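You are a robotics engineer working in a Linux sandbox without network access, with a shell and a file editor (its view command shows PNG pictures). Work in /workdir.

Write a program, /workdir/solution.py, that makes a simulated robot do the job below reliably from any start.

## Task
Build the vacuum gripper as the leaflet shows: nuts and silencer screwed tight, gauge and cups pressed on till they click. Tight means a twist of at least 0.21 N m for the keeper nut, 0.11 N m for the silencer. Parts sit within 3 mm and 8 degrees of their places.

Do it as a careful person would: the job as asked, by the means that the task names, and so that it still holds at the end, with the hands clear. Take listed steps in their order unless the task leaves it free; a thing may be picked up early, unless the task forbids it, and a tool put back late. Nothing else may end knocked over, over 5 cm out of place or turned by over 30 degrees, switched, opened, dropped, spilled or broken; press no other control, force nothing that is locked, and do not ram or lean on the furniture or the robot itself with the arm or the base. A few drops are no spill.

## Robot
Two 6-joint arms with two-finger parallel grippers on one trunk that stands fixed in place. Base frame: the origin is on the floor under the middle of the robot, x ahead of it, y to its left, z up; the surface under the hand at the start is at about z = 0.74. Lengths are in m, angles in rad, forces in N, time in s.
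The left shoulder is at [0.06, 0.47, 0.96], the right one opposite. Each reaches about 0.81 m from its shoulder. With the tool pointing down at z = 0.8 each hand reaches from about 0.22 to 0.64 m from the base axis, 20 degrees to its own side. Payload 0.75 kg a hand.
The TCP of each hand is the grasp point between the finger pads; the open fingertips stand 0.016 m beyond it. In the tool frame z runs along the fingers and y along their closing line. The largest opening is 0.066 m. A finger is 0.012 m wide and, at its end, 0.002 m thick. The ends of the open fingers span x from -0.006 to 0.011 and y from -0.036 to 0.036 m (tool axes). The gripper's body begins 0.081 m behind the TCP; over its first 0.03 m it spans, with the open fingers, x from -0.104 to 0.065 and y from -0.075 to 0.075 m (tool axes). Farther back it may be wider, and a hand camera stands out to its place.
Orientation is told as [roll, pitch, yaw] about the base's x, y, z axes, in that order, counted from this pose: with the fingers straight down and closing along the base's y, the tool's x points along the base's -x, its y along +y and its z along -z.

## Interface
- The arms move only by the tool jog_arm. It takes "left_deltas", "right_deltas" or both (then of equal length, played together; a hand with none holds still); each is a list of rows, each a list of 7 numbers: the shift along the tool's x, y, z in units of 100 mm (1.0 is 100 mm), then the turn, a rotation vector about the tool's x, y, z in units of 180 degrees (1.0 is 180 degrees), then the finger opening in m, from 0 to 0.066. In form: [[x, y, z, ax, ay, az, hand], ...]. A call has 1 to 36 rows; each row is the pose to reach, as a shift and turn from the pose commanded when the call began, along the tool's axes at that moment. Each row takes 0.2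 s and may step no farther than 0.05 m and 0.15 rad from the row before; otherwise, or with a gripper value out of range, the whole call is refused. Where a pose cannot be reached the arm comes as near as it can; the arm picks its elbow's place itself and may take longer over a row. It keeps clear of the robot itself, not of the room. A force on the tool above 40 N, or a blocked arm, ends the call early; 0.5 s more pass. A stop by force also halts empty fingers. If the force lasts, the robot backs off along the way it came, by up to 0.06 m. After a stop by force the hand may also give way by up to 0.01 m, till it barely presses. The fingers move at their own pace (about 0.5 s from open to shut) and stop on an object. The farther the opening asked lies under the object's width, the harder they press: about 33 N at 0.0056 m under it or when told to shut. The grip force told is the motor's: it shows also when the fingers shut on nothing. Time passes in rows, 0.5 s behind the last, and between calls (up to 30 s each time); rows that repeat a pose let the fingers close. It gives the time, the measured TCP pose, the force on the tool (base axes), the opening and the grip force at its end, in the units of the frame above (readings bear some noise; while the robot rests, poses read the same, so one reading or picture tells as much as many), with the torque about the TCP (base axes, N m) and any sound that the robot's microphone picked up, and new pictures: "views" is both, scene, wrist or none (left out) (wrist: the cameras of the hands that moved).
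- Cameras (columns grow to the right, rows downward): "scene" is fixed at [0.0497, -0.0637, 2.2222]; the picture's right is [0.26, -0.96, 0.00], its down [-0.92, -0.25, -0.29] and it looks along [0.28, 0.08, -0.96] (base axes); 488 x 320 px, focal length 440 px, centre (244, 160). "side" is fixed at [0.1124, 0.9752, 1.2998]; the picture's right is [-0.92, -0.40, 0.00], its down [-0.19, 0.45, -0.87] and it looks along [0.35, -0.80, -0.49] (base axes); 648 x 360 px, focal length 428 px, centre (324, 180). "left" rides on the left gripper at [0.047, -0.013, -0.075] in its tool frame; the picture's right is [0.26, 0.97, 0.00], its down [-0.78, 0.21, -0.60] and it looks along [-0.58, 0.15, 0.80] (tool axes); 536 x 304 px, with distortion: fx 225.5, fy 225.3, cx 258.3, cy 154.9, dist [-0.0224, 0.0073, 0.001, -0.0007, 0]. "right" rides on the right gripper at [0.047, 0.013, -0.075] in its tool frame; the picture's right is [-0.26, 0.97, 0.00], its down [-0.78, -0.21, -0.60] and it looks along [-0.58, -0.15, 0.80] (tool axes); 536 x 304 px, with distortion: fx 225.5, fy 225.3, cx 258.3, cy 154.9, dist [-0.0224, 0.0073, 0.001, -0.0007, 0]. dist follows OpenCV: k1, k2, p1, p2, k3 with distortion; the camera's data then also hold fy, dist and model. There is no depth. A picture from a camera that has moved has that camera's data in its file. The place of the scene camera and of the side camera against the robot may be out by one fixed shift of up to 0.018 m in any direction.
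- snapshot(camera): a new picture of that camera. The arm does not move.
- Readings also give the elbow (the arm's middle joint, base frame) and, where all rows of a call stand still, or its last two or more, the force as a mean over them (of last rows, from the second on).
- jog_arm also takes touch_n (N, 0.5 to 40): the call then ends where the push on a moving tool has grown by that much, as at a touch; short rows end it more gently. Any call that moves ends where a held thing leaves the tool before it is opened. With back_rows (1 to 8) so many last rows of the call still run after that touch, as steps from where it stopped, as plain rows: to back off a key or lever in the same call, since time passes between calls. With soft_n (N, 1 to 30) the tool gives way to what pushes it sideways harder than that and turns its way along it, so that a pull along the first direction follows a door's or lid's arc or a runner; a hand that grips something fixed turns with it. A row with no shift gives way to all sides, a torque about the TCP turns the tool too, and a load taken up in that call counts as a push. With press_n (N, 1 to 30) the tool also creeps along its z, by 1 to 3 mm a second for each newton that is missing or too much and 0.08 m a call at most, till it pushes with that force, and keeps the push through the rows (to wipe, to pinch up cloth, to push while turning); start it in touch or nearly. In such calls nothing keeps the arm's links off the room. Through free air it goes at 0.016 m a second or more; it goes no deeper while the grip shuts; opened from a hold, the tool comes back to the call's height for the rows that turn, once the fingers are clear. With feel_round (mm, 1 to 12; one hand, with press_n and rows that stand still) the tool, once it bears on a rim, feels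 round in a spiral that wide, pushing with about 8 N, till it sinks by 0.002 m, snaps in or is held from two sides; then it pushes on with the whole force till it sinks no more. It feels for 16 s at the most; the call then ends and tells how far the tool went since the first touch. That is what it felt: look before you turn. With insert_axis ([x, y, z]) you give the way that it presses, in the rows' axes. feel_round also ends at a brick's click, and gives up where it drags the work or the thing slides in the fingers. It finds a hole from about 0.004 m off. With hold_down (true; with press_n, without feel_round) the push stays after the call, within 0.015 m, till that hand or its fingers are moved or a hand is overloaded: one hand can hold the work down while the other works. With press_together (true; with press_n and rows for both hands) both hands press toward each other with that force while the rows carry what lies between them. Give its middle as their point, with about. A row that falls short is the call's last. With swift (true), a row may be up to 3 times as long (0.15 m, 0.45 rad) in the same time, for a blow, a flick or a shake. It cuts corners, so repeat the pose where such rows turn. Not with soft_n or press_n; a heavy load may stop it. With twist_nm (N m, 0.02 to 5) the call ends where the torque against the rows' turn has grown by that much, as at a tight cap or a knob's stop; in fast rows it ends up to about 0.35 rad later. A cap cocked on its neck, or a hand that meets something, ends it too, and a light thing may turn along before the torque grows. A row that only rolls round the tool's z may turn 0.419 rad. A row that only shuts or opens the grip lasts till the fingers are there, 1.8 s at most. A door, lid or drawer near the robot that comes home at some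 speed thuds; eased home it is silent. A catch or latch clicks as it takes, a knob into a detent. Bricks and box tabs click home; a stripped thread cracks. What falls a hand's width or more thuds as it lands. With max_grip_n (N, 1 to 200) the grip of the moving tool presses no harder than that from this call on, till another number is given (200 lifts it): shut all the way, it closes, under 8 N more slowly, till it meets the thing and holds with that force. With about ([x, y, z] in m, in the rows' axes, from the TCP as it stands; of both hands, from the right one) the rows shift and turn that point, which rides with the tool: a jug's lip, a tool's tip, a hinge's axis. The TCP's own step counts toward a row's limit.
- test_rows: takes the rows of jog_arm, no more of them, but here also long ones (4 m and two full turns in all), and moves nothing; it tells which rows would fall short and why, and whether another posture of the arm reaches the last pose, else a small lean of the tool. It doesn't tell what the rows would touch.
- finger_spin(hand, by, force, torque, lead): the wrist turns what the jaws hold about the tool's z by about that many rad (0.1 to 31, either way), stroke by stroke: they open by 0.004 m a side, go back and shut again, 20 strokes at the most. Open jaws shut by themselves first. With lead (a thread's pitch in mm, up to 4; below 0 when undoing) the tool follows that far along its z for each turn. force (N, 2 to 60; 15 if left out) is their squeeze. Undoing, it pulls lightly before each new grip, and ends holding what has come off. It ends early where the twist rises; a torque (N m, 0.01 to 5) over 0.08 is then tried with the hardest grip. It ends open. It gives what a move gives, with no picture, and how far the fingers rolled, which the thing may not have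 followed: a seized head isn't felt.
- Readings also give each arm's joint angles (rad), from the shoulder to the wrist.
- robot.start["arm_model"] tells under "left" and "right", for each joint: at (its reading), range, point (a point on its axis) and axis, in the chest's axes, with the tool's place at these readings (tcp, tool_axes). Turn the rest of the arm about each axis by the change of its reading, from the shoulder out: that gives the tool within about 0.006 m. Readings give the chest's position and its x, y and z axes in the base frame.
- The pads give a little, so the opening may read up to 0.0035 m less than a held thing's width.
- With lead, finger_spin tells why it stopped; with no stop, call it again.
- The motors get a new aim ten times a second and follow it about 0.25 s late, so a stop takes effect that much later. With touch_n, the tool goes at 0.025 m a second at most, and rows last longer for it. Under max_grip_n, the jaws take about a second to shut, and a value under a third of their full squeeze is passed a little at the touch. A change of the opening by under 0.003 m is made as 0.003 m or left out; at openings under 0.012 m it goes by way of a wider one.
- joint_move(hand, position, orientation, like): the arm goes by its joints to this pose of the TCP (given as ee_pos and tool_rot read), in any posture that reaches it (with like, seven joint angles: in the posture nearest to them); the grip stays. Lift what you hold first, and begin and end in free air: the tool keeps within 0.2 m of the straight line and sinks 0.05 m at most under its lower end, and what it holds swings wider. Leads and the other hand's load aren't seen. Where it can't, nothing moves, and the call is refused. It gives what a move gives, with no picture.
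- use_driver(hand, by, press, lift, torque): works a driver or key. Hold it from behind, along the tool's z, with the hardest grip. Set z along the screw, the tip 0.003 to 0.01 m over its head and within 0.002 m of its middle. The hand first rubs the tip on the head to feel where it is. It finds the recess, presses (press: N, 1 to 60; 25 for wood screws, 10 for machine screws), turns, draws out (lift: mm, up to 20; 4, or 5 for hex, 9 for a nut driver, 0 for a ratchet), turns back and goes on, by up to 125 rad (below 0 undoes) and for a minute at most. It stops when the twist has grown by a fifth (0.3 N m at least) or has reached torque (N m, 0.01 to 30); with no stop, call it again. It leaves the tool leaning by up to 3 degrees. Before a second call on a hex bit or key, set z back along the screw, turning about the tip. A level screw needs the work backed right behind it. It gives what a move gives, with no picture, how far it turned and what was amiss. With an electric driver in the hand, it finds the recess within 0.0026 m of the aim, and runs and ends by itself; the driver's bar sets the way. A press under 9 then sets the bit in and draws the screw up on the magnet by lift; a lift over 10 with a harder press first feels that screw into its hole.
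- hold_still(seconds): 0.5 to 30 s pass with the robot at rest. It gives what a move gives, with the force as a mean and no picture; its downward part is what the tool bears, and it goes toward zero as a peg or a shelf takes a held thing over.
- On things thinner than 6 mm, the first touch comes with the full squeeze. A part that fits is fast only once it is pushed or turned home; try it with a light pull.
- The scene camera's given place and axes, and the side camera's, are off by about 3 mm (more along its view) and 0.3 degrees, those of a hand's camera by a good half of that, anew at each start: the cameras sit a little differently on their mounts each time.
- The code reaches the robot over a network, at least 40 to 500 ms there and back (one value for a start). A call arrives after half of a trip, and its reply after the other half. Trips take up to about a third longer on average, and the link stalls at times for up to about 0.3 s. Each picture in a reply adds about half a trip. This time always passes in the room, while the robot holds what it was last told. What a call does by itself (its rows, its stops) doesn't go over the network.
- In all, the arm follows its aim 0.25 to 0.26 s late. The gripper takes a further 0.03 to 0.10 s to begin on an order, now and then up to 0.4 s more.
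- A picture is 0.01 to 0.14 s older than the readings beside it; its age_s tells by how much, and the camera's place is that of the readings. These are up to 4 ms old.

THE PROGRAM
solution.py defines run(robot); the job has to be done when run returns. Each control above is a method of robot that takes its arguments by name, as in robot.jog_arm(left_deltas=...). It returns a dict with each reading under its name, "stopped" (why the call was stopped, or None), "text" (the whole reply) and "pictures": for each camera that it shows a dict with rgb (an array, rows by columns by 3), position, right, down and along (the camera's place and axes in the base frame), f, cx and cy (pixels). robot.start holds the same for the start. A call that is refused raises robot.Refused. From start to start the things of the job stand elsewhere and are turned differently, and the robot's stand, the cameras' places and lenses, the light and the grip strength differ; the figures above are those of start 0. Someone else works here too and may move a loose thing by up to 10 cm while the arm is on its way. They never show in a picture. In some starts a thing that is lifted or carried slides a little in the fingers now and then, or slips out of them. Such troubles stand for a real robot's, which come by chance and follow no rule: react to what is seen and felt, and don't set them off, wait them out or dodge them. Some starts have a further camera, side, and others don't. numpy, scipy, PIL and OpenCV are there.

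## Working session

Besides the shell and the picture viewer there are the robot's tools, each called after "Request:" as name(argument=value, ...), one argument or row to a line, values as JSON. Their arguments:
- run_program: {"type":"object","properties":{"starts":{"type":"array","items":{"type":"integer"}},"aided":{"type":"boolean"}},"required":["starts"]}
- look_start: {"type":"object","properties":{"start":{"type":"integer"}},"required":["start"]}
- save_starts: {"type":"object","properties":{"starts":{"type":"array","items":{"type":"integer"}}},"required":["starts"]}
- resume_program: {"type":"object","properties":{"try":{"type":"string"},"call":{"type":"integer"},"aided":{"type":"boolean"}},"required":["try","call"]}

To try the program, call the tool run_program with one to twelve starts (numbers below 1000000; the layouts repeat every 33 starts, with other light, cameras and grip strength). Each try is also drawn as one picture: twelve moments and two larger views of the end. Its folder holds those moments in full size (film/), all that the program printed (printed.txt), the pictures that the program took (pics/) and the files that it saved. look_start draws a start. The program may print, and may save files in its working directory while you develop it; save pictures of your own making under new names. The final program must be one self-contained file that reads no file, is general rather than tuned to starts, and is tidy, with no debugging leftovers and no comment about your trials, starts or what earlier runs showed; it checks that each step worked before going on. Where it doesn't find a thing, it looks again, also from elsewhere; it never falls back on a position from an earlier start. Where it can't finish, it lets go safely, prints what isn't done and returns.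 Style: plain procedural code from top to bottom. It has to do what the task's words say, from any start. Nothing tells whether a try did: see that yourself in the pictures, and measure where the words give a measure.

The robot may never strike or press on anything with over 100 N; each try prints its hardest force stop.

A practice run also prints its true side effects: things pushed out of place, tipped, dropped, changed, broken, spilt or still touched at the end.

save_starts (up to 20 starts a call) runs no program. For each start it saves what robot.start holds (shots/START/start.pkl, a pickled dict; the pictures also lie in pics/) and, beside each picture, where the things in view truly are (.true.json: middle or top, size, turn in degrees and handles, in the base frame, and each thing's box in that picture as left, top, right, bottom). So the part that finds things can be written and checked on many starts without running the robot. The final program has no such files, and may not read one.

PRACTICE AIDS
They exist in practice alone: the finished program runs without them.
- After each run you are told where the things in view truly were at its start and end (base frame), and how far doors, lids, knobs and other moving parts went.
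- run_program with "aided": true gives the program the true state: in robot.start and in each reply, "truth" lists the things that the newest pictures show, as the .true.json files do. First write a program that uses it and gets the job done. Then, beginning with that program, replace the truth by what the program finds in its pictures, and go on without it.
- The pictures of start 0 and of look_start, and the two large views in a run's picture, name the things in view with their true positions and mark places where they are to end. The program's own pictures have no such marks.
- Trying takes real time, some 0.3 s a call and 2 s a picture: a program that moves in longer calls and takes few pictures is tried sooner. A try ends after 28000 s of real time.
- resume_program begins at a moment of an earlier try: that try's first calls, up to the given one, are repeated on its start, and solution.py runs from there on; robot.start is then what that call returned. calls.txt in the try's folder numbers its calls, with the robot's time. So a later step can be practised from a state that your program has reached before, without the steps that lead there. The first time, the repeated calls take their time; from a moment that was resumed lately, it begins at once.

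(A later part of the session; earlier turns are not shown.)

```bash
cd /workdir && cat src/h_handle.py src/d_motion.py
```

```text
# --------------------------------------------------------- taking and placing

def sight_held(view, slipped=False):
    """Fits the held part to the picture, first as it was gripped and then as if it had slid ever more, and notes how it lies."""
    arm = view["arm"]
    back, kind, fits = inverse(arm["mount"]), arm["held"]["kind"], []
    for sunk, shift, angle, tries in ((0, 0.0007, 0.005, 0), (0, 0.0025, 0.06, 3), (0, 0.005, 0.15, 4), (0.018, 0.005, 0.1, 4)):
        if slipped or len(fits) < 2 or max(f["match"] if f else 0 for f in fits) < 0.45:
            T = shifted(back @ arm["in hand"], -sunk * view["T"][2, :3])
            spread = spread_in(back[:3, :3], [shift, 0.0008, shift], [0.004, angle, 0.004])
            spread[:3] += np.cross(spread[3:].T, T[:3, 3] - apply(back, GRIP)).T
            fits.append(fit(view, kind["model"], T, spread, (), tries))
    found = max(zip(fits, (0, 0.12, 0.15, 0.2)), key=lambda f: f[0]["match"] - f[1] * (not slipped) if f[0] else 0)[0]
    say("  held", *["%s |" % fs(f) for f in fits], "SLID" * (found is not fits[0]), found and change(arm["in hand"], arm["mount"] @ found["T"]))  # dev
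    if found and found["match"] > 0.42:
        arm["in hand"] = arm["mount"] @ found["T"]
        return found
    return None


def held_pose(arm):
    return hand_pose(arm) @ arm["in hand"]


def steer(arm, T, tip, slack):
    """Brings the tool's point tip to its place under T, and turns the tool only where it is off by more than slack."""
    here = hand_pose(arm)
    if apart(here, T)[1] > slack and solve(arm, T) is not None:
        return move(arm, [solve(arm, T)], 0.06)
    return slide(arm, apply(T, tip) - apply(here, tip), tip, rest=1)


def approach(arm, part, frame, grip, shut=False):
    """Brings the hand to a part by sight, open round it unless shut."""
    kind, back = part["kind"], inverse(grip)
    make_way(arm)
    part["T"], arm["grip"] = frame, 0.0 if shut else opening_for(kind, grip)
    travel(arm, raised(arm, frame @ back, (frame @ back)[2, 3] + 0.045))
    rise, doubt = 0.045, 0.005
    for _ in range(7):
        view = look(arm)
        found = sight_part(view, part, [part["T"]], doubt)
        if found:
            seen_at(part, found["place"])
        elif rise:
            recognise(view, part, part["T"][:3, 3], 0.03) or give_up_place(part)
            raise Trouble("the %s is not as it was seen" % kind["name"])
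        goal, doubt = part["T"] @ back, 0.001
        moved = apart(goal, frame @ back)[0]
        if moved > 0.03 or (moved > 0.012 and stance_cost(arm, goal, hand_skin(arm["grip"]), blocks(part), 0.03) == math.inf):
            raise Trouble("the %s has moved" % kind["name"])
        miss, askew = apply(goal, GRIP) - apply(hand_pose(arm), GRIP), apart(hand_pose(arm), goal)[1]
        say("approach", kind["name"], "miss", mm(miss), "turn", mm(askew, 0), "off", mm((part["T"] - frame)[:3, 3]))  # dev
        if np.linalg.norm(miss) < 0.0013:
            break
        if rise < 0.04 or askew < 0.05:
            rise = 0.018 if rise > 0.04 else 0.0
        steer(arm, shifted(goal, rise * UP), GRIP, 0.05 if rise > 0.04 else 1)


def close_on(arm, part):
    """Shuts the fingers, which square the part between them."""
    kind, lies = part["kind"], inverse(hand_pose(arm)) @ part["T"]
    set_grip(arm, 0)
    if arm["opening"] > span(kind, lies) + 0.001:
        set_grip(arm, 0, 3)
    say("closed", mm(arm["opening"]))  # dev
    slack = 0.016 * max(0.0, skew_of(lies) - 0.1)
    if not -0.004 - slack < arm["opening"] - span(kind, lies) < 0.002 + slack:
        if arm["opening"] > 0.01:
            world["felt wrong"].append((kind, middle_of(part)))
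        give_up_place(part)
        raise Trouble("the fingers did not close on the %s" % kind["name"])
    lies, axis = inverse(hand_pose(arm)) @ part["T"], 2 * by_its_ends(lies)
    R, pinch = turn(np.cross(lies[:3, axis], [0, np.sign(lies[1, axis]), 0])) @ lies[:3, :3], apply(inverse(lies), GRIP)
    pinch[axis] = kind["height"] / 2 if axis else 0.0
    arm["in hand"] = pose(GRIP - R @ pinch, R)
    arm["held"], arm["hold"] = part, arm["opening"]
    part.update(T=None, dropped=False, fast=False)
    world["handled"].add(kind["name"])


def take(carry):
    """Grips a loose part as planned and lifts it."""
    arm, part = carry["arm"], carry["part"]
    approach(arm, part, carry["from"], carry["grip"])
    close_on(arm, part)
    slide(arm, 0.03 * UP, GRIP, 0.06)
    sight_held(look(arm))


def tow(carry):
    """Hooks the shut fingers into a bar's hole and draws it over the table."""
    arm, part = carry["arm"], carry["part"]
    approach(arm, part, carry["from"], carry["grip"], True)
    part.update(T=towed(part["T"], carry["tow"])[-1], seen=False)
    slide(arm, carry["tow"], GRIP, 0.04, rest=1)
    say("TOWED", mm(hand_pose(arm)[:3, 3]), *forces(arm))  # dev
    slide(arm, -0.003 * unit(carry["tow"]), GRIP, rest=1)
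    slide(arm, 0.04 * UP, GRIP, 0.06)
    inspect(part)


def let_go(arm, T, margin):
    """Opens the hand on the part at T and rises from it."""
    part, arm["held"] = arm["held"], None
    part.update(T=T, seen=False, hint=T[:3, 3].copy())
    set_grip(arm, arm["opening"] + margin + 0.001)
    anchor(arm)
    slide(arm, 0.03 * UP, GRIP, 0.06)


def height_over_table(arm):
    """How far the held part, or else a finger, is from the table."""
    part, fingers = apply(held_pose(arm), arm["held"]["kind"]["corners"]), apply(hand_pose(arm), hand_skin(arm["opening"]))
    return min(part[:, 2].min(), fingers[:, 2].min() + 0.002) - TABLE


def set_down(arm, frame):
    """Puts the held part on the table, as frame has it: by sight, or by feel where it is not seen in the hand."""
    part, above = arm["held"], frame @ inverse(arm["in hand"])
    travel(arm, raised(arm, above, above[2, 3] + 0.025))
    seen = sight_held(look(arm))
    if apart(held_pose(arm), frame)[1] > 0.06:
        steer(arm, shifted(frame, 0.02 * UP) @ inverse(arm["in hand"]), GRIP, 0)
    if seen:
        for clear, speed, across in ((0.004, 0.03, [1, 1, 0]), (-0.003, 0.015, 0)):
            anchor(arm)
            shift = (frame - held_pose(arm))[:3, 3] * across + (clear - height_over_table(arm)) * UP
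            if slide(arm, shift, GRIP, speed, rest=1, free=False)["stopped"]:
                break
    else:
        press(arm, shifted(hand_pose(arm), -height_over_table(arm) * UP), 3.0, PUSH["loose"], 0.002)
    say("set down", bool(seen), mm(held_pose(arm)[:3, 3]), mm(held_pose(arm)[:3, 2], 0), *forces(arm))  # dev
    T = shifted(frame, (held_pose(arm) - frame)[:3, 3] * [1, 1, 0])
    let_go(arm, T, 0.012)
    view = look(arm)
    found = sight_part(view, part, [T], 0.003)
    if found:
        seen_at(part, found["place"])
    elif not recognise(view, part, T[:3, 3], 0.08):
        give_up_place(part)


def put_away(arm):
    """Sets the held part down at the best free place, as near to upright as the hand can turn it."""
    part, grips = arm["held"], [(0.0, arm["in hand"])]
    kind, rows = part["kind"], blocks()
    for rests in (kind["rests"][:1], kind["rests"][1:]):
        spots = [spot @ rest for spot in free_spots(part, [arm], 8) for rest in rests]
        puts = [put for spot in spots for put in stances(arm, kind, spot, grips, 0.012, rows).values()]
        if puts:
            return set_down(arm, min(puts, key=lambda put: put[0] + 3 * np.linalg.norm((put[1] - hand_pose(arm))[:2, 3]))[1])
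    T = held_pose(arm)
    spot = min(free_spots(part, [arm], 8), key=lambda spot: np.linalg.norm((spot - T)[:2, 3]))
    R = about_z(bearing(arm, spot[:3, 3]) - bearing(arm, T[:3, 3])) @ T[:3, :3]
    return set_down(arm, pose(spot[:3, 3] - UP * (kind["corners"] @ R[2]).min(), R))


def recover():
    """Frees the hands after a trouble, and looks after what was lost over the plate."""
    for arm in world["arms"]:
        part, arm["held"] = arm["held"], None
        if part and set_grip(arm, 0, 3) and arm["opening"] > 0.004:
            slipped, arm["held"], arm["hold"] = arm["opening"] < arm["hold"] - 0.002, part, arm["opening"]
            sight_held(look(arm), slipped)
            put_away(arm)
        elif part:
            part.update(T=None, seen=False, dropped=True, hint=held_pose(arm)[:3, 3])
            say("DROPPED", mm(part["hint"]))  # dev
        elif arm["grip"] == 0:
            set_grip(arm, arm["opening"] + 0.014)
        if not parked(arm) and hand_pose(arm)[2, 3] < TRAVEL:
            slide(arm, 0.03 * UP, GRIP, 0.06, free=False)
            anchor(arm)
        if part and part["T"] is None and floor_under(part["hint"]) > TABLE:
            part["T"] = pose([*part["hint"][:2], floor_under(part["hint"])])
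            inspect(part)
# ------------------------------------------------------------------- moving

def note_reply(reply):
    for arm in world["arms"]:
        arm["q"] = np.array(reply[arm["name"] + "_joint angles"])[JOINTS]
        arm["opening"] = reply[arm["name"] + "_opening"]
    world["reply"] = reply  # dev
    world["heard"] += str(reply.get("heard", ""))
    return reply


def take_picture(camera):
    reply = world["robot"].snapshot(camera=camera)
    world["heard"] += str(reply.get("heard", ""))
    return make_view(camera, reply["pictures"][camera])


def send(arm, commands, **options):
    """Commands the joints through these angles, one row each or more where a step is too long."""
    poses, last = [], arm["command"]
    for command in commands:
        shift, angle = apart(forward(arm, last), forward(arm, command))
        n = int(max(shift / 0.046, angle / 0.148)) + 1
        poses += [last + (command - last) * (k + 1) / n for k in range(n)]
        last = command
    for first in range(0, len(poses), 36):
        origin = inverse(forward(arm, arm["command"]))
        steps = [origin @ forward(arm, q) for q in poses[first:first + 36]]
        rows = [[*map(float, 10 * D[:3, 3]), *map(float, turn_vector(D[:3, :3]) / math.pi), arm["grip"]] for D in steps]
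        reply = note_reply(world["robot"].jog_arm(**{arm["name"] + "_deltas": rows}, **options))
        arm["command"] = poses[first:first + 36][-1]
        if reply["stopped"]:
            say("STOP", reply["stopped"])  # dev
            arm["way"] = np.zeros(6)
            anchor(arm)
        if arm["held"] and (arm["opening"] < arm["hold"] - 0.004 or "left the tool" in (reply["stopped"] or "")):
            raise Trouble("the %s slipped" % arm["held"]["kind"]["name"])
        if reply["stopped"]:
            break
    return reply


def anchor(arm):
    """Sets the command held for the arm by its readings; the hand must be free."""
    arm["command"] = arm["q"] - lag(arm["q"], arm["way"])


def send_freely(arm, commands):
    """Sends commands on which the hand is to meet nothing, and goes on where it was stopped by an open finger coming off a part."""
    way, reply = arm["way"], send(arm, commands)
    if "left the tool" in (reply["stopped"] or ""):
        arm["way"] = way
        reply = send(arm, commands[np.linalg.norm(np.array(commands) - arm["command"], axis=1).argmin():])
    anchor(arm)
    if reply["stopped"]:
        raise Trouble("the %s arm met something" % arm["name"])
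    return reply


def follow(arm, path, free=True, wait=0, push=0.0, **options):
    """After wait rows, takes the true joint angles along the path, leading each joint by its friction and bearing down by push (N)."""
    commands, mark = [arm["command"]] * wait, arm["q"]
    for q in np.array(path) - arm["offsets"]:
        moving = abs(q - mark) > 0.0012
        arm["way"] = np.where(moving, np.sign(q - mark), arm["way"])
        mark = np.where(moving, q, mark)
        commands.append(mark - lag(q, arm["way"]) - push * jacobian(arm, q)[2] / STIFFNESS)
    return send_freely(arm, commands) if free else send(arm, commands, **options)


def paced(arm, corners, speed):
    """Rows along a line of joint angles at speed (m/s), easing in and out."""
    fine = np.vstack([np.linspace(a, b, 12)[1:] for a, b in zip(corners, corners[1:])])
    fine = np.vstack([corners[0], fine])
    poses = [forward(arm, q) for q in fine]
    steps = [max(d / (0.2 * speed), a / min(0.12, 0.8 * speed)) for d, a in map(apart, poses, poses[1:])]
    along = np.concatenate([[0], np.cumsum(steps) + 1e-9 * np.arange(1, len(fine))])
    n = math.ceil(along[-1] + 1)
    pace = np.minimum(np.minimum(np.arange(n) + 1, n - np.arange(n) - 0.4) / 2, 1)
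    marks = np.cumsum(pace) / pace.sum() * along[-1]
    return np.column_stack([np.interp(marks, along, column) for column in fine.T])


def move(arm, corners, speed=0.18):
    return follow(arm, paced(arm, [arm["q"] + arm["offsets"], *corners], speed))


def slide(arm, shift, tip, speed=0.03, rest=0, free=True):
    """Shifts the point tip of the tool with no commanded turn, allowing for the play that friction gives each joint."""
    q, command, way = arm["q"] + arm["offsets"], arm["command"], arm["way"]
    origin, aim, play = apply(forward(arm, q), tip), forward(arm, command), 0.9 * friction(q)
    n = int(np.linalg.norm(shift) / (0.2 * speed)) + 1
    sent, commands = np.zeros(3), []
    for k in range(n):
        goal, best = origin + np.asarray(shift) * (k + 1) / n, None
        for _ in range(25):
            trial = solve(arm, shifted(aim, sent))
            if trial is None:
                break
            change = trial - command + sag(trial) - sag(command)
            taken = np.clip(way + change / play, -1, 1)
            moved = q + change - (taken - way) * play
            miss = goal - apply(forward(arm, moved), tip)
            if best is None or np.linalg.norm(miss) < best[0]:
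                best = np.linalg.norm(miss), sent, trial, taken, moved
            if best[0] < 0.00005:
                break
            sent = sent + 0.7 * miss
        if best:
            _, sent, command, way, q = best
        commands.append(command)
    arm["way"] = way
    return (send_freely if free else send)(arm, commands + commands[-1:] * rest)


def bear(arm, poses, force):
    """Commands the tool through these poses with a downward push of force (N) on top."""
    commands, last = [], arm["q"] + arm["offsets"]
    for T in poses:
        q = solve(arm, T)
        if q is not None:
            arm["way"], last = np.where(abs(q - last) > 1e-9, np.clip((q - last) / 0.001, -1, 1), arm["way"]), q
            commands.append(q - arm["offsets"] - lag(q, arm["way"]) - force * jacobian(arm, q, apply(T, GRIP))[2] / STIFFNESS)
    return send(arm, commands or [arm["command"]])


def set_grip(arm, opening, rows=1):
    arm["grip"] = float(np.clip(opening, 0, OPEN))
    return send(arm, [arm["command"]] * rows)
```

```bash
cd /workdir && cat src/g_survey.py; cat op.py; cat dbar.py
```

```text
# ------------------------------------------------------------ finding the parts

NEAR = 0.14


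def find_table(view):
    """Notes the outline of the table's top, which may go on in the shade of the robot's stand."""
    grid = level_grid([0.5, 0.0], 0.9)
    blue = cv2.morphologyEx(np.uint8(from_above(view, SHADE["table"], grid) > 0.6), cv2.MORPH_OPEN, np.ones((5, 5)))
    _, labels, stats, _ = cv2.connectedComponentsWithStats(cv2.dilate(blue, np.ones((7, 7))))
    top = grid[(labels == 1 + np.argmax(stats[1:, cv2.CC_STAT_AREA])) & (blue > 0)]
    top = np.vstack([top, top[top[:, 0] < 0.215] * [0, 1, 1] + [0.155, 0, 0]])
    world["table"] = cv2.approxPolyDP(cv2.convexHull(np.float32(top[:, :2])), 0.004, True)[:, 0].astype(float)


def find_plate(view):
    """The plate's pose as the scene camera has it, or None. Its ends are told apart by the brass: a nipple at one, a ring at the other."""
    back, fits = inverse(view["T"]), []
    spread = spread_in(back[:3, :3], [0.005, 0.005, 0.008], [0, 0, 0.05])
    circle = 0.0115 * np.array([about_z(a)[:, 0] for a in np.arange(12) * math.pi / 6])
    for _, T in seek(view, MANIFOLD, [0.45, 0.0], 0.5, 3)[:2]:
        for half_turn in (0, math.pi):
            found = fit(view, PLATE, back @ pose([*T[:2, 3], PLATE_TOP], T[:3, :3] @ about_z(half_turn)), spread, (), 4)
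            if found and found["match"] > 0.3:
                T = view["T"] @ found["T"]
                ends = [sample(view["rgb"], pixels(view, apply(found["T"], size * circle + [0, y, 0.006]))).mean(0) @ [1, 0, -1]
                        for y in (0.118, -0.118) for size in (0.25, 1)]
                fits.append((found["count"] * (1 + 0.3 * np.sign(np.dot(ends, [1, -1, -1, 1]))), T))
    return max(fits, key=lambda f: f[0])[1] if fits else None


def find_furniture(view):
    """Notes the robot's stand, the leaflet, which leans back from its front edge, and the rail."""
    world["furniture"], world["covers"] = [block(pose(np.zeros(3)), 0.173, 0.6, 0, 0.885)], []
    grid = level_grid([0.5, 0.0], 0.8) + 0.012 * UP
    things = np.uint8((from_above(view, SHADE["any"], grid) > 0.6) & (inset(grid) > 0.01))
    things = cv2.morphologyEx(cv2.medianBlur(things, 5), cv2.MORPH_OPEN, np.ones((31, 21)))
    count, labels, stats, _ = cv2.connectedComponentsWithStats(things)
    if count > 1:
        sheet = grid[labels == 1 + np.argmax(stats[1:, cv2.CC_STAT_AREA])]
        edge = np.array([sheet[sheet[:, 1] == y][0] for y in np.unique(sheet[:, 1])])
        lines = [(about_z(a), x) for a in np.arange(-0.7, 0.7, 0.01) for x in (edge @ about_z(a))[::5, 0]]
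        R, x = max(lines, key=lambda line: np.exp(-((edge @ line[0][:, 0] - line[1]) / 0.004) ** 2).sum())
        along = (edge @ R)[abs(edge @ R[:, 0] - x) < 0.008, 1]
        front, half = pose(R @ [x, (along.min() + along.max()) / 2, TABLE], R), np.ptp(along) / 2 + 0.002
        world["furniture"] += [block(front @ at_mm(96 + 13 * k, 0), 0.1, half + 0.006, 0, TABLE + 0.0225 * (k + 1)) for k in range(14)]
        wedge = [(x, y, z) for y in (-half, half) for x, z in ((-0.002, 0), (0.155, 0.27), (0.25, 0))]
        world["covers"].append((apply(front, wedge), SHADE))
    cover_furniture(view)
    for score, T in seek(view, RAIL, [0.45, 0.0], 0.75, 3)[:1]:
        if score > 0.3:
            world["furniture"].append(block(T, 0.023, 0.103, 0, TABLE + 0.022))
            world["covers"].append((apply(T, RAIL["corners"] * [1.15, 1.03, 1]), ["grey", "white"]))


def loose_parts(kind):
    held = [arm["held"] for arm in world["arms"]]
    return [part for part in world["parts"] if part["kind"] is kind and not part["built"] and all(part is not other for other in held)]


def middle_of(part):
    return apply(part["T"], part["kind"]["height"] / 2 * UP)


def shoulder_distance(point):
    return min(np.linalg.norm(point[:2] - arm["shoulder"][:2]) for arm in world["arms"])


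def noted(record, kind, T):
    """How often a place near T is noted for this kind."""
    return sum(other is kind and np.linalg.norm(T[:2, 3] - point[:2]) < 0.025 for other, point in world[record])


def seen_at(part, T):
    """Takes note of a close sighting, which stays as a hint should the part get lost."""
    part.update(T=T, seen=True, hint=T[:3, 3].copy())


def give_up_place(part):
    """Takes note that a part is not where it was thought to be."""
    say("GONE", part["kind"]["name"], mm(middle_of(part), 0))  # dev
    world["empty"].append((part["kind"], middle_of(part)))
    part.update(T=None, seen=False)


def cover_furniture(view):
    for points, materials in world["covers"]:
        cover(view, points, materials)
    for y in (118, -118):
        cover(view, apply(world["plate"] @ at_mm(0, y), box_corners(13, 13, 0, 10)), ["bronze", "orange"])


def cover_parts(view):
    for part in world["parts"]:
        if part["T"] is not None:
            cover(view, apply(part["T"], part["kind"]["corners"]))


def survey_scene(view):
    """Finds the loose parts in the scene camera's picture, but keeps what a hand's camera saw where the picture bears it out."""
    find_table(view)
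    cover(view, apply(shifted(world["plate"], (TABLE - PLATE_TOP) * UP), MANIFOLD["corners"]), ["grey", "white", "black", "any"])
    find_furniture(view)
    cover_furniture(view)
    for part in world["parts"]:
        if part["T"] is None or part["built"]:
            continue
        if floor_under(middle_of(part)) > TABLE:
            part["seen"] = False
        elif not part["seen"] or colour_fit(view, part["kind"], part["T"], 0.005)[0] < 0.2:
            part.update(T=None, seen=False)
    cover_parts(view)
    for kind in KINDS.values():
        survey_kind(view, kind, 0.25 if sum(other is kind for other, _ in world["empty"]) < 2 else 0.75, 0.75)


def survey_kind(view, kind, least_near, least_far):
    """Gives the lost parts of a kind the places where the scene camera's picture shows their colours with at least these scores,
    near where one last was and far from there. A place counts for more where the part would stand upright."""
    lost = [part for part in loose_parts(kind) if part["T"] is None]
    away = lambda part, T: NEAR if part["hint"] is None else np.linalg.norm(part["hint"][:2] - T[:2, 3])
    places = [T for _, T in (seek(view, kind, [0.45, 0.0], 0.75, len(lost) + 5) if lost else ())
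              if shoulder_distance(T[:3, 3]) < 0.8 and not noted("empty", kind, T)
              and (kind["name"] in world["handled"] or floor_under(T[:3, 3]) == TABLE)]
    while lost:
        fits = [(score, T, min(away(part, T) for part in lost)) for score, T in (colour_fit(view, kind, T) for T in places)]
        fits = [(score, T, gap) for score, T, gap in fits if score > (least_near if gap <= NEAR else least_far)]
        if not fits:
            return
        score, T, _ = max(fits, key=lambda f: f[0] + 0.2 * upright(f[1]) + 0.2 * (f[2] < NEAR))
        if not kind["round"]:
            spread = spread_in(view["T"][:3, :3].T, [0.004, 0.004, 0], [0, 0, 0.08])
            found = fit(view, kind["model"], inverse(view["T"]) @ T, spread)
            T = view["T"] @ found["T"] if found else T
        say("scene", kind["name"], "%.2f" % score, mm(T[:3, 3], 0), "%.1f" % T[2, 2])  # dev
        lost.sort(key=lambda part: -away(part, T))
        part = lost.pop()
        part["score"] = score  # dev
        part.update(T=T, seen=False, hint=T[:3, 3].copy() if score > 0.7 else part["hint"])
        cover(view, apply(T, kind["corners"]))


def loose_bodies(view, skip=None):
    """The loose parts near the camera, which may hide things from it."""
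    near = [part for part in world["parts"] if part["T"] is not None and not part["built"] and part is not skip
            and np.linalg.norm((part["T"] - view["T"])[:3, 3]) < 0.25]
    return [(shape, inverse(view["T"]) @ part["T"] @ local) for part in near for shape, local in part["kind"]["model"]]


def clash(kind, T, other):
    """Whether a part of this kind at T would take the room of another."""
    gap = np.linalg.norm((apply(T, kind["height"] / 2 * UP) - middle_of(other))[:2])
    return gap < 0.3 * (kind["width"] + other["kind"]["width"]) + 0.003


def sight_part(view, part, guesses, doubt, known=()):
    """Fits a loose part to a hand's picture near each guess of its pose; gives the best fit, with its pose under 'place', or None.
    The known parts, and those of its kind that are built in, are never taken for it."""
    kind, back, fits = part["kind"], inverse(view["T"]), []
    known = [*known, *(other for other in world["parts"] if other["kind"] is kind and other["built"])]
    for T in guesses:
        on_plate = floor_under(T[:3, 3]) > TABLE
        yaw = 0 if kind["round"] and abs(T[2, 2]) > 0.95 else (40 if kind["round"] else 10) * doubt
        spread = spread_in(back[:3, :3], [doubt, doubt, 0.004 if on_plate else 0.0015], [0.025 if on_plate else 0.004] * 2 + [yaw])
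        fixed = [(shape, back @ world["plate"] @ local) for shape, local in built_shapes()]
        found = fit(view, kind["model"], back @ T, spread, fixed + loose_bodies(view, part), 4)
        place = view["T"] @ found["T"] if found else None
        if found and not any(clash(kind, place, other) for other in known):
            fits.append(dict(found, place=place, colour=colour_fit(view, kind, place)[0]))
    found = max(fits, key=lambda f: f["match"] + 0.5 * f["colour"] - 0.005 * f["surprise"], default=None)
    say("  part", kind["name"], fs(found), found and "c%.2f" % found["colour"], found and "up%.2f" % found["place"][2, 2])  # dev
    show(view, [(kind["model"], found["T"])] if found else [], "part")  # dev
    least = 0.45 if found and (upright(found["place"]) or doubt < 0.002) else 0.52
    return found if found and found["match"] > least and found["count"] > 12 and found["match"] + 0.5 * found["colour"] > 0.6 else None


def recognise(view, part, centre, radius):
    """Looks for a part around centre in a hand's picture, however it lies, and notes its pose; gives whether it was found."""
    kind = part["kind"]
    others = [other for other in world["parts"] if other is not part and other["T"] is not None]
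    sure = [other for other in others if other["kind"] is kind or (other["seen"] and not other["built"])]
    cover_furniture(view)
    for other in others:
        if other["built"]:
            cover(view, apply(other["T"], other["kind"]["corners"]), other["kind"]["materials"])
    guesses = [T for T in [part["T"]] if T is not None] + [T for score, T in seek(view, kind, centre, radius, 5) if score > 0.12][:20]
    for x, y in dict(STEPS)[kind["name"]]:
        seat = world["plate"] @ at_mm(x, y, kind["seat"])
        if np.linalg.norm(seat[:2, 3] - centre[:2]) < radius and kind["name"] in world["handled"]:
            guesses = [shifted(seat, height * UP) for height in np.arange(0, kind["entry"] + 0.002, 0.009)] + guesses
    guesses = [T for T in guesses if noted("felt wrong", kind, T) < 2 and noted("empty", kind, T) < 3
               and not any(clash(kind, T, other) for other in sure)]
    found = sight_part(view, part, guesses[:12], 0.007, sure)
    if not found or (radius > 0.1 and found["count"] * found["match"] < 17):
        return False
    if found["colour"] < 0.03 and floor_under(found["place"][:3, 3]) == TABLE:
        return False
    seen_at(part, found["place"])
    for other in others:
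        if not other["built"] and not other["seen"] and clash(kind, part["T"], other):
            other["T"] = None
    return True


def look_at(point, distance, twist):
    """A picture of point from a hand's camera, from the side that twist asks for; None where no arm gets there."""
    skin, rows, options = hand_skin(OPEN), blocks(), []
    for arm in world["arms"]:
        for heading in np.linspace(-1.2, 1.2, 7):
            for lean in (-0.3, -0.1, 0.1, 0.3, 0.5):
                R = hand_axes(bearing(arm, point) + heading, lean)
                T = pose(point - R @ apply(arm["mount"], distance * UP), R)
                if strain(arm, T) < math.inf and clearance(T, skin, rows) > 0.015:
                    options.append((strain(arm, T) + abs(heading - twist) + 2 * (lean + 0.2) ** 2 + 0.5 * parked(arm), arm, T))
    if not options:
        return None
    _, arm, T = min(options, key=lambda option: option[0])
    make_way(arm)
    arm["grip"] = OPEN
    travel(arm, solve(arm, T))
    view = look(arm)
    if floor_under(point) > TABLE:
        sight_plate(view, loose_bodies(view))
    return view


def inspect(part):
    """Looks closely at where a part is thought to be, from several sides if need be."""
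    point = middle_of(part)
    for distance, twist in ((0.17, 0.0), (0.2, 1.2), (0.2, -1.2)):
        view = look_at(point, distance, twist)
        if view and recognise(view, part, point, 0.04):
            return
    give_up_place(part)


def sweep(kind):
    """Looks for the lost parts of a kind with the hands' cameras: where they last were, and then all over the table."""
    places = [np.array([x, y, TABLE]) for y in np.arange(-0.63, 0.82, 0.18) for x in (0.27, 0.44, 0.61, 0.76)]
    places = [place for place in places if inset(place) > 0.03 and shoulder_distance(place) < 0.8]
    lost = [part for part in loose_parts(kind) if part["T"] is None]
    hints = [part["hint"] for part in lost if part["hint"] is not None]
    stops = [(np.array([*hint[:2], floor_under(hint)]), twist) for hint in hints for twist in (0.0, 1.0, -1.0)]
    near = stops[0][0] if stops else world["plate"][:3, 3]
    for point, twist in stops + [(place, 0.0) for place in sorted(places, key=lambda place: np.linalg.norm(place - near))]:
        view = look_at(point, 0.24, twist) if lost else None
        while view and lost and recognise(view, lost[-1], point, NEAR):
            lost.pop()


def check_stems(view):
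    """Looks closely at each stem that has no bar over it yet and that the scene camera's picture does not show in its seat."""
    bars = [part["T"][:3, 3] for part in world["parts"] if part["kind"]["name"] == "bar" and part["T"] is not None]
    for part in world["parts"]:
        if part["built"] and part["kind"]["name"] == "stem" and all(np.linalg.norm(bar - part["T"][:3, 3]) > 0.075 for bar in bars):
            say("stem score %.2f" % colour_fit(view, part["kind"], part["T"], 0.004)[0])  # dev
            if colour_fit(view, part["kind"], part["T"], 0.004)[0] < 0.15:
                part.update(built=False, seen=False)
                inspect(part)
                part["built"] = is_home(part, world["plate"] @ part["seat"], 0.003)


def survey(kind):
    """Looks over the table with the arms out of the way, and makes sure of the parts of this kind and of any that was carried."""
    make_way()
    view = take_picture("scene")
    view["T"] = shifted(view["T"], world["shift"])
    check_stems(view)
    survey_scene(view)
    for other in KINDS.values():
        if other is kind or other["name"] in world["handled"]:
            sweep(other)
    cover_parts(view)
    for other in KINDS.values():
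        survey_kind(view, other, 0.25, 0.25)
"""pictures of a clean run"""
from worlds import *
import json
def pic(run,s,n):
    f=[f for f in glob.glob('/workdir/runs/%s_start%d/pics/%03d_*.png'%(run,s,n)) if 'side' not in f][0];j=json.load(open(f[:-3]+'json'));j['rgb']=cv2.imread(f)[...,::-1];return re.search(r'_([a-z]+).png',f)[1],j
def hand_view(run,s,n,opening=0.066):
    name,j=pic(run,s,n);arm=[a for a in world['arms'] if a['name']==name][0];arm['q']=solve(arm,camera_pose(j)@inverse(arm['given mount']));arm['opening']=opening
    class R:
        def snapshot(s,camera): return {'pictures':{camera:j}}
    world['robot']=R();world['heard']='';return look(arm)
def scene_world(run,s):
    """the world as after the first survey of a clean run"""
    get(s%33);N=sorted(int(re.search(r'/(\d+)_scene',f)[1]) for f in glob.glob('/workdir/runs/%s_start%d/pics/*_scene.png'%(run,s)))
    world.pop('plate');world.pop('table colours',None);v=make_view('scene',pic(run,s,N[1])[1]);find_table(v);P=find_plate(v)
    world['shift']=UP*(PLATE_TOP-P[2,3]);v['T']=shifted(v['T'],world['shift']);P[2,3]=PLATE_TOP;world['plate']=P
    for p in world['parts']: p.update(T=None,seen=False,hint=None)
    survey_scene(v);return v,N
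def scene_view(run,s,n):
    v=make_view('scene',pic(run,s,n)[1]);v['T']=shifted(v['T'],world['shift']);return v
def relearn(run,s):
    """world as after learning, from a clean run's pictures"""
    import core
    keep=core.say;core.say=lambda *a:None;core.SHOW[0]=False
    v,N=scene_world(run,s)
    world['plate guess']=world['plate'].copy();world['sightings']=[];world['errors']=np.zeros(len(DOUBT));world['doubt']=np.diag(DOUBT**2)
    for a in world['arms']: a['offsets']=np.zeros(6);a['learnt']=False;a['mount']=a['given mount'];a['held']=None
    ns=sorted(int(re.search(r'/(\d+)_',f[-16:])[1]) for f in glob.glob('/workdir/runs/%s_start%d/pics/0[0-3]?_*t.png'%(run,s)))
    for n in ns:
        if N[1]<n<N[2]: sight_plate(hand_view(run,s,n),tries=6)
    for a in world['arms']:a['learnt']=True
    core.say=keep
from op import *
import core
core.SHOW[0]=False
def series(run,s,ns):
    name=pic(run,s,ns[0])[0];arm=[a for a in world['arms'] if a['name']==name][0]
    for a in world['arms']:a['held']=None
    arm['held']=world['parts'][0]
    best=None;core.say=lambda *a:None
    for c,g in grips_of(KINDS['bar']):
        arm['in hand']=g;f=sight_held(hand_view(run,s,ns[0],0.0357))
        if f and (not best or f['match']>best[0]):best=f['match'],arm['in hand']
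    arm['in hand']=best[1]
    for n in ns:
        b=arm['in hand'];v=hand_view(run,s,n,0.0357)
        sight_held(v);T=inverse(arm['mount'])@arm['in hand']
        f=sight_plate(v,[(sh,T@pl) for sh,pl in BAR])
        if not f: print(s,n,'no plate');continue
        L=inverse(f['T'])@T;x=40*np.sign(L[0,3])
        e=[apply(L,[0,y,0])*1000 for y in(.07,0,-.07)];e=[p-[x,70*np.round(p[1]/70),4] for p in e]
        print(s,n,fs(f),'tip',mm(apart(b,arm['in hand'])[1],0),'+y',np.round(e[0],1),'mid',np.round(e[1],1),'-y',np.round(e[2],1),'cam side',np.sign(apply(inverse(T),np.zeros(3))[1]),'grip',mm(apply(inverse(arm['in hand']),GRIP),0))
    print()
def prep(run,s):
    relearn(run,s)
    for p in world['parts']:p['T']=None
    stage('bar')
if __name__=='__main__':
    prep('036',522)
    series('036',522,[488,490,492,494,496,502])
    series('036',522,[551,553,555,557,559,561,564])
    series('036',522,[586,588,590,592,594,597])
    series('036',522,[619,621,623,625,629,632])
    series('036',522,[656,658,660,662,664,666,668])
    series('036',522,[711,713,715,717])
    prep('036',517)
    series('036',517,[480,482,484,486,488,491,494])
    series('036',517,[515,517,519,521,524])
    series('036',517,[546,548,550,552,554,556,559])
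    series('036',517,[576,578,580,582])
    series('036',517,[622,624,626,630,633])
    series('036',517,[655,657,659,661,663,665,667])
```

```bash
cd /workdir && cat src/b_shapes.py; sed -n 860,900p runs/040_start532/calls.txt | cut -c1-330; cat runs/040_start532/printed.txt | head -40
```

```text
# ------------------------------------------------- shapes of the parts, in mm

def turned_shape(profile, marks=(), contrast=0):
    """A round body from its (height, radius) profile. Its outline shows as edges, and so do the circles marks,
    given as (height, radius, contrast); contrast is 1 where it is brighter outside, -1 where darker, 0 for either."""
    corners = np.array(profile, float).reshape(-1, 2) / 1000
    marks = {(z / 1000, r / 1000): sign for z, r, sign in marks}
    shape = {"square": False, "slices": np.zeros((0, 3)), "lines": [], "rings": [], "walls": []}
    if len(corners):
        z, r = corners.T
        heights = np.unique(np.concatenate([z, np.arange(z[0], z[-1], 0.001)]))
        radii = np.maximum(np.interp(heights - 1e-7, z, r), np.interp(heights + 1e-7, z, r))
        shape["slices"] = np.column_stack([heights, radii, radii])
        sides = np.diff(np.vstack([(z[0], 0), corners, (z[-1], 0)]), axis=0)
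        normals = unit(sides * [1, -1])
        for corner, below, above in zip(map(tuple, corners), normals, normals[1:]):
            if corner in marks or below[0] * above[1] > below[1] * above[0]:
                shape["rings"].append((*corner, marks.get(corner, contrast), below, above, corner in marks))
                marks.pop(corner, None)
        shape["walls"] = [(*a, *b, contrast) for a, b in zip(corners, corners[1:]) if b[0] - a[0] > 0.0035]
    shape["rings"] += [(*corner, sign, (0, 1), (0, 1), True) for corner, sign in marks.items()]
    return shape


def box_shape(half_x, half_y, low, high, contrast=None):
    """A box whose top outline shows as edges, unless contrast is None."""
    x, y, z = half_x / 1000, half_y / 1000, high / 1000
    heights = np.linspace(low, high, 6) / 1000
    lines = [((s * x, -y, z), (s * x, y, z), (s, 0, 0), contrast) for s in (-1, 1)]
    lines += [((-x, s * y, z), (x, s * y, z), (0, s, 0), contrast) for s in (-1, 1)]
    return {"square": True, "slices": np.array([(h, x, y) for h in heights]), "rings": [], "walls": [],
            "lines": [] if contrast is None else lines}


def at_mm(x, y, z=0.0):
    return pose(np.array([x, y, z]) / 1000)


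BLADE = np.array([(8, 0, 18), (-3, 0, 18), (8, 3, 18), (-3, 3, 18), (23, 2, -40), (24, 20, -40),
                  (-18, 0, -40), (-25, 0, -75), (24, 2, -66), (24, 30, -60), (-25, 30, -75)]) / 1000
KNUCKLE = np.array([(x, y, z) for y in (4, 42) for x, z in ((25, -47), (31, -52), (34, -60), (31, -70), (0, -75), (10, -50))]) / 1000

PLATE_TOP = 0.787
PORT = turned_shape([], [(0, 7.9, 1)])
STUD = turned_shape([(0, 4), (20, 4), (21, 3)], [(0, 4, -1), (21, 3, 0)], -1)
RING = turned_shape([(0, 12.5), (5.5, 12.5)], [(5.5, 12.5, -1), (5.5, 9.6, 1)])
NIPPLE = turned_shape([(9.5, 4.9), (12.5, 4.9)], [(12.5, 4.9, -1)], -1)
PORTS = [(x, y) for x in (40, -40) for y in (70, -70)]
STUDS = [(40, 0), (-40, 0)]
PLATE = ([(box_shape(61.8, 144.9, -30, 0, 0), np.eye(4)), (RING, at_mm(0, -118)), (NIPPLE, at_mm(0, 118))]
         + [(STUD, at_mm(x, y)) for x, y in STUDS] + [(PORT, at_mm(x, y)) for x, y in PORTS])
HOLE = np.array([0.0, 0.07, 0.0])
BAR = ([(box_shape(18, 90, 0, 10, 0), np.eye(4)), (turned_shape([], [(10, 4.65, 0)]), np.eye(4))]
       + [(turned_shape([], [(10, 12.3, 0)]), at_mm(0, y)) for y in (70, -70)])

# Each material's colours against the table's, as logarithms (red over green, blue over green, brightness), and their spreads.
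MATERIALS = {
    "table": [(0, 0, -0.15, 0.03, 0.03, 0.35)],
    "grey": [(0.15, -0.11, -0.15, 0.05, 0.05, 0.35)],
    "white": [(0.23, -0.22, 0.45, 0.05, 0.05, 0.22)],
    "black": [(0.2, -0.15, -1.05, 0.08, 0.08, 0.22), (0.02, 0, -1.3, 0.08, 0.06, 0.2), (0.11, -0.075, -0.7, 0.05, 0.04, 0.17)],
    "blue": [(-0.38, 0.3, -0.8, 0.12, 0.09, 0.3)],
    "bronze": [(0.5, -0.62, -0.28, 0.08, 0.14, 0.2), (0.36, -0.45, -0.65, 0.09, 0.14, 0.25)],
    "orange": [(0.82, -0.82, -0.15, 0.1, 0.14, 0.3), (0.64, -0.5, 0.08, 0.08, 0.08, 0.15)],
    "green": [(-0.45, -0.58, -0.2, 0.17, 0.17, 0.4)],
    "red": [(0.75, -0.14, -0.75, 0.22, 0.1, 0.4)],
}
SHADE = {name: number for number, name in enumerate([*MATERIALS, "any"])}


def box_corners(half_x, half_y, low, high):
    return np.array([(x, y, z) for x in (-half_x, half_x) for y in (-half_y, half_y) for z in (low, high)]) / 1000


def flat_kind(name, model, corners, points, material):
    """A thing known by the colour of its level top at these points."""
    paint = np.array([(*np.array(point) / 1000, 0, 0, 1, SHADE[material]) for point in points])
    return {"name": name, "model": model, "corners": corners, "paint": paint, "materials": [material], "round": False, "even": False,
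            "rests": [pose(np.zeros(3), about_z(a)) for a in np.radians(np.arange(0, 180, 7.5))]}


def round_kind(name, profile, marks, bands):
    """A turned part. bands give its colours as (height, radius, height, radius, material); it rests on any wide face of its hull."""
    ring = [about_z(a) for a in np.radians(np.arange(0, 360, 30))]
    paint = []
    for z0, r0, z1, r1, material in bands:
        n = max(1, round(math.hypot(z1 - z0, r1 - r0) / 6))
        for z, r in np.linspace((z0, r0), (z1, r1), 2 * n + 1)[1::2]:
            paint += [(*R @ (r, 0, z) / 1000, *R @ (z1 - z0, 0, r0 - r1) * r / n, SHADE[material]) for R in ring]
    corners = np.array([R @ (r, 0, z) / 1000 for z, r in profile for R in ring])
    height = profile[-1][0]
    even = profile == [(round(height - z, 1), r) for z, r in profile[::-1]]
    hull = cv2.convexHull(np.float32([(side * r, z) for z, r in profile for side in (1, -1)]))[:, 0]
    rests = [np.eye(4)]
    for dr, dz in np.roll(hull, -1, 0) - hull:
        if math.hypot(dr, dz) > 12 and (dz > 0 or (dz == 0 and dr < 0 and not even)):
            tilt = about_y(math.atan2(dz, dr))
            rest = pose(-tilt[:, 2] * [height / 2000, 0, 0] - UP * (corners @ tilt[2]).min(), tilt)
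            rests += [pose(np.zeros(3), about_z(a)) @ rest for a in np.radians(np.arange(0, (180 if even else 360) if dz else 1, 20))]
    return {"name": name, "model": [(turned_shape(profile, marks), np.eye(4))], "corners": corners, "paint": np.array(paint),
            "materials": sorted({band[4] for band in bands}), "round": True, "even": even, "rests": rests}


def part_kind(kind, count, steps, hold, width, seat, entry, joint):
    """steps: (half length, radius, top) of the upright blocks that enclose it; hold: the height at which it is gripped;
    seat: the height of its foot over the plate when it is home; entry: how far above that it first meets its mate."""
    return dict(kind, count=count, steps=np.array(steps) / 1000, height=steps[-1][2] / 1000, hold=hold / 1000, width=width / 1000,
                seat=seat, entry=entry / 1000, joint=joint)


MANIFOLD = flat_kind("manifold", PLATE, np.vstack([box_corners(79, 165, 0, 10), box_corners(62, 145, 47, 47)]),
                     [(x, y, 20) for x in (-70, -25, 25, 70) for y in (-155, -100, -35, 35, 100, 155)], "any")
RAIL = flat_kind("rail", [], box_corners(20, 100, 0, 22), [(x, y, 22) for x in (-13, 13) for y in range(-95, 96, 19)], "grey")
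KINDS = {kind["name"]: kind for kind in (
    part_kind(flat_kind("bar", BAR, box_corners(18, 90, 0, 10),
                        [(x, y, 10) for x in (-14, 14) for y in (-86, -50, -30, -10, 10, 30, 50, 86)], "orange"),
              2, [(75, 21, 10)], 10, 36, 4, 36, "loose"),
    part_kind(round_kind("cup", [(0, 10.4), (10, 10.4), (18.4, 23), (22.6, 23), (26, 17), (35, 24), (36, 24)], [(36, 24, 0)],
                         [(18.4, 23, 22.6, 23, "red"), (26, 17, 35, 24, "red"), (36, 24, 36, 6, "red")]),
              4, [(0, 24, 36)], 28, 47, 40, 10, "snap"),
    part_kind(round_kind("cartridge", [(0, 7.9), (1.2, 9), (30.8, 9), (32, 7.9)], [(32, 7.9, 0)],
                         [(0, 0, 0, 8, "green"), (1, 9, 31, 9, "green"), (32, 8, 32, 0, "green")]),
              1, [(0, 9, 32)], 31, 18, -14, 19.5, "tight"),
    part_kind(round_kind("nut", [(0, 8.5), (7.4, 8.5), (7.4, 14.5), (21, 14.5)], [(21, 14.5, 0), (21, 4.2, 1)],
                         [(7.4, 9, 7.4, 14.5, "black"), (7.4, 14.5, 21, 14.5, "black"), (21, 14.5, 21, 0, "black")]),
              2, [(0, 15, 21)], 17, 29, 13.5, 7.5, "thread"),
    part_kind(round_kind("gauge", [(0, 11), (12.7, 11), (12.7, 19), (25.6, 19), (27.5, 17.2)], [(27.5, 17.2, -1)],
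                         [(12.7, 12, 12.7, 19, "blue"), (12.7, 19, 25.6, 19, "blue"), (27.5, 16, 27.5, 3, "white")]),
              1, [(0, 19, 27.5)], 21, 38, 3, 10, "snap"),
    part_kind(round_kind("silencer", [(0, 16.8), (19.5, 16.8), (19.5, 16.5), (35.4, 16.5), (37.5, 14.4)], [],
                         [(0, 12, 0, 16.8, "grey"), (0, 16.8, 35.4, 16.5, "grey"), (37.5, 15, 37.5, 0, "white")]),
              1, [(0, 17, 37.5)], 28, 33, 0.5, 21, "thread"),
    part_kind(round_kind("filter", [(0, 6), (1, 7), (29, 7), (30, 6)], [(30, 6, 0)],
                         [(0, 0, 0, 6, "bronze"), (1, 7, 29, 7, "bronze"), (30, 6, 30, 0, "bronze")]),
              4, [(0, 7, 30)], 29, 14, -14, 14, "tight"),
    part_kind(round_kind("stem", [(0, 15), (3, 15), (3, 11), (38.5, 11), (40, 9.5), (40, 5), (49, 5), (50, 3.8)],
                         [(3, 15, 0), (38.5, 11, 0), (50, 3.8, 0)],
                         [(0, 8, 0, 15, "grey"), (3, 15, 3, 11, "grey"), (3, 11, 38.5, 11, "grey"), (40, 11, 40, 0, "grey")]),
              4, [(0, 15, 3), (0, 11, 40), (0, 6, 50)], 30, 22, 0, 17, "loose"))}
STEPS = [("cartridge", [(0, -118)]), ("filter", PORTS), ("stem", PORTS), ("bar", STUDS), ("nut", STUDS),
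         ("gauge", [(0, 118)]), ("silencer", [(0, -118)]), ("cup", PORTS)]
860 1561.8 s jog_arm
861 1562.1 s snapshot
862 1564.1 s jog_arm
863 1564.4 s snapshot
864 1566.3 s jog_arm
865 1566.6 s snapshot
866 1569.1 s jog_arm
867 1570.5 s jog_arm
868 1571.6 s jog_arm
869 1572.6 s jog_arm
870 1573.7 s jog_arm
871 1574.7 s jog_arm
872 1583.7 s jog_arm
873 1585.1 s jog_arm
874 1585.4 s snapshot
875 1587.3 s jog_arm
876 1587.6 s snapshot
877 1589.9 s jog_arm
878 1591.9 s jog_arm
879 1593.3 s jog_arm
880 1593.6 s snapshot
881 1595.6 s jog_arm
882 1597.0 s jog_arm
883 1597.3 s snapshot
884 1599.2 s jog_arm
885 1600.6 s jog_arm
886 1600.9 s snapshot
887 1602.8 s jog_arm
888 1604.2 s jog_arm
889 1604.5 s snapshot
890 1606.6 s jog_arm
891 1608.0 s jog_arm
892 1608.3 s snapshot
893 1610.2 s jog_arm
894 1611.6 s jog_arm
895 1611.9 s snapshot
896 1614.0 s jog_arm
897 1615.4 s jog_arm
898 1615.7 s snapshot
899 1618.0 s jog_arm
900 1619.4 s jog_arm
Trying again: the right arm met something.
Trying again: the right arm met something.
Trying again: the right arm met something.
Trying again: the right arm met something.
Trying again: the right arm met something.
Trying again: the right arm met something.
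Trying again: the right arm met something.
Trying again: the right arm met something.
Trying again: the right arm met something.
Trying again: the right arm met something.
Trying again: the silencer slipped.
Trying again: no silencer is found that can be taken.
Trying again: the silencer is not as it was seen.
Trying again: no silencer is found that can be taken.
Trying again: no silencer is found that can be taken.
Trying again: no silencer is found that can be taken.
Trying again: no silencer is found that can be taken.
Not fitted: silencer, cup, cup, cup, cup.
```

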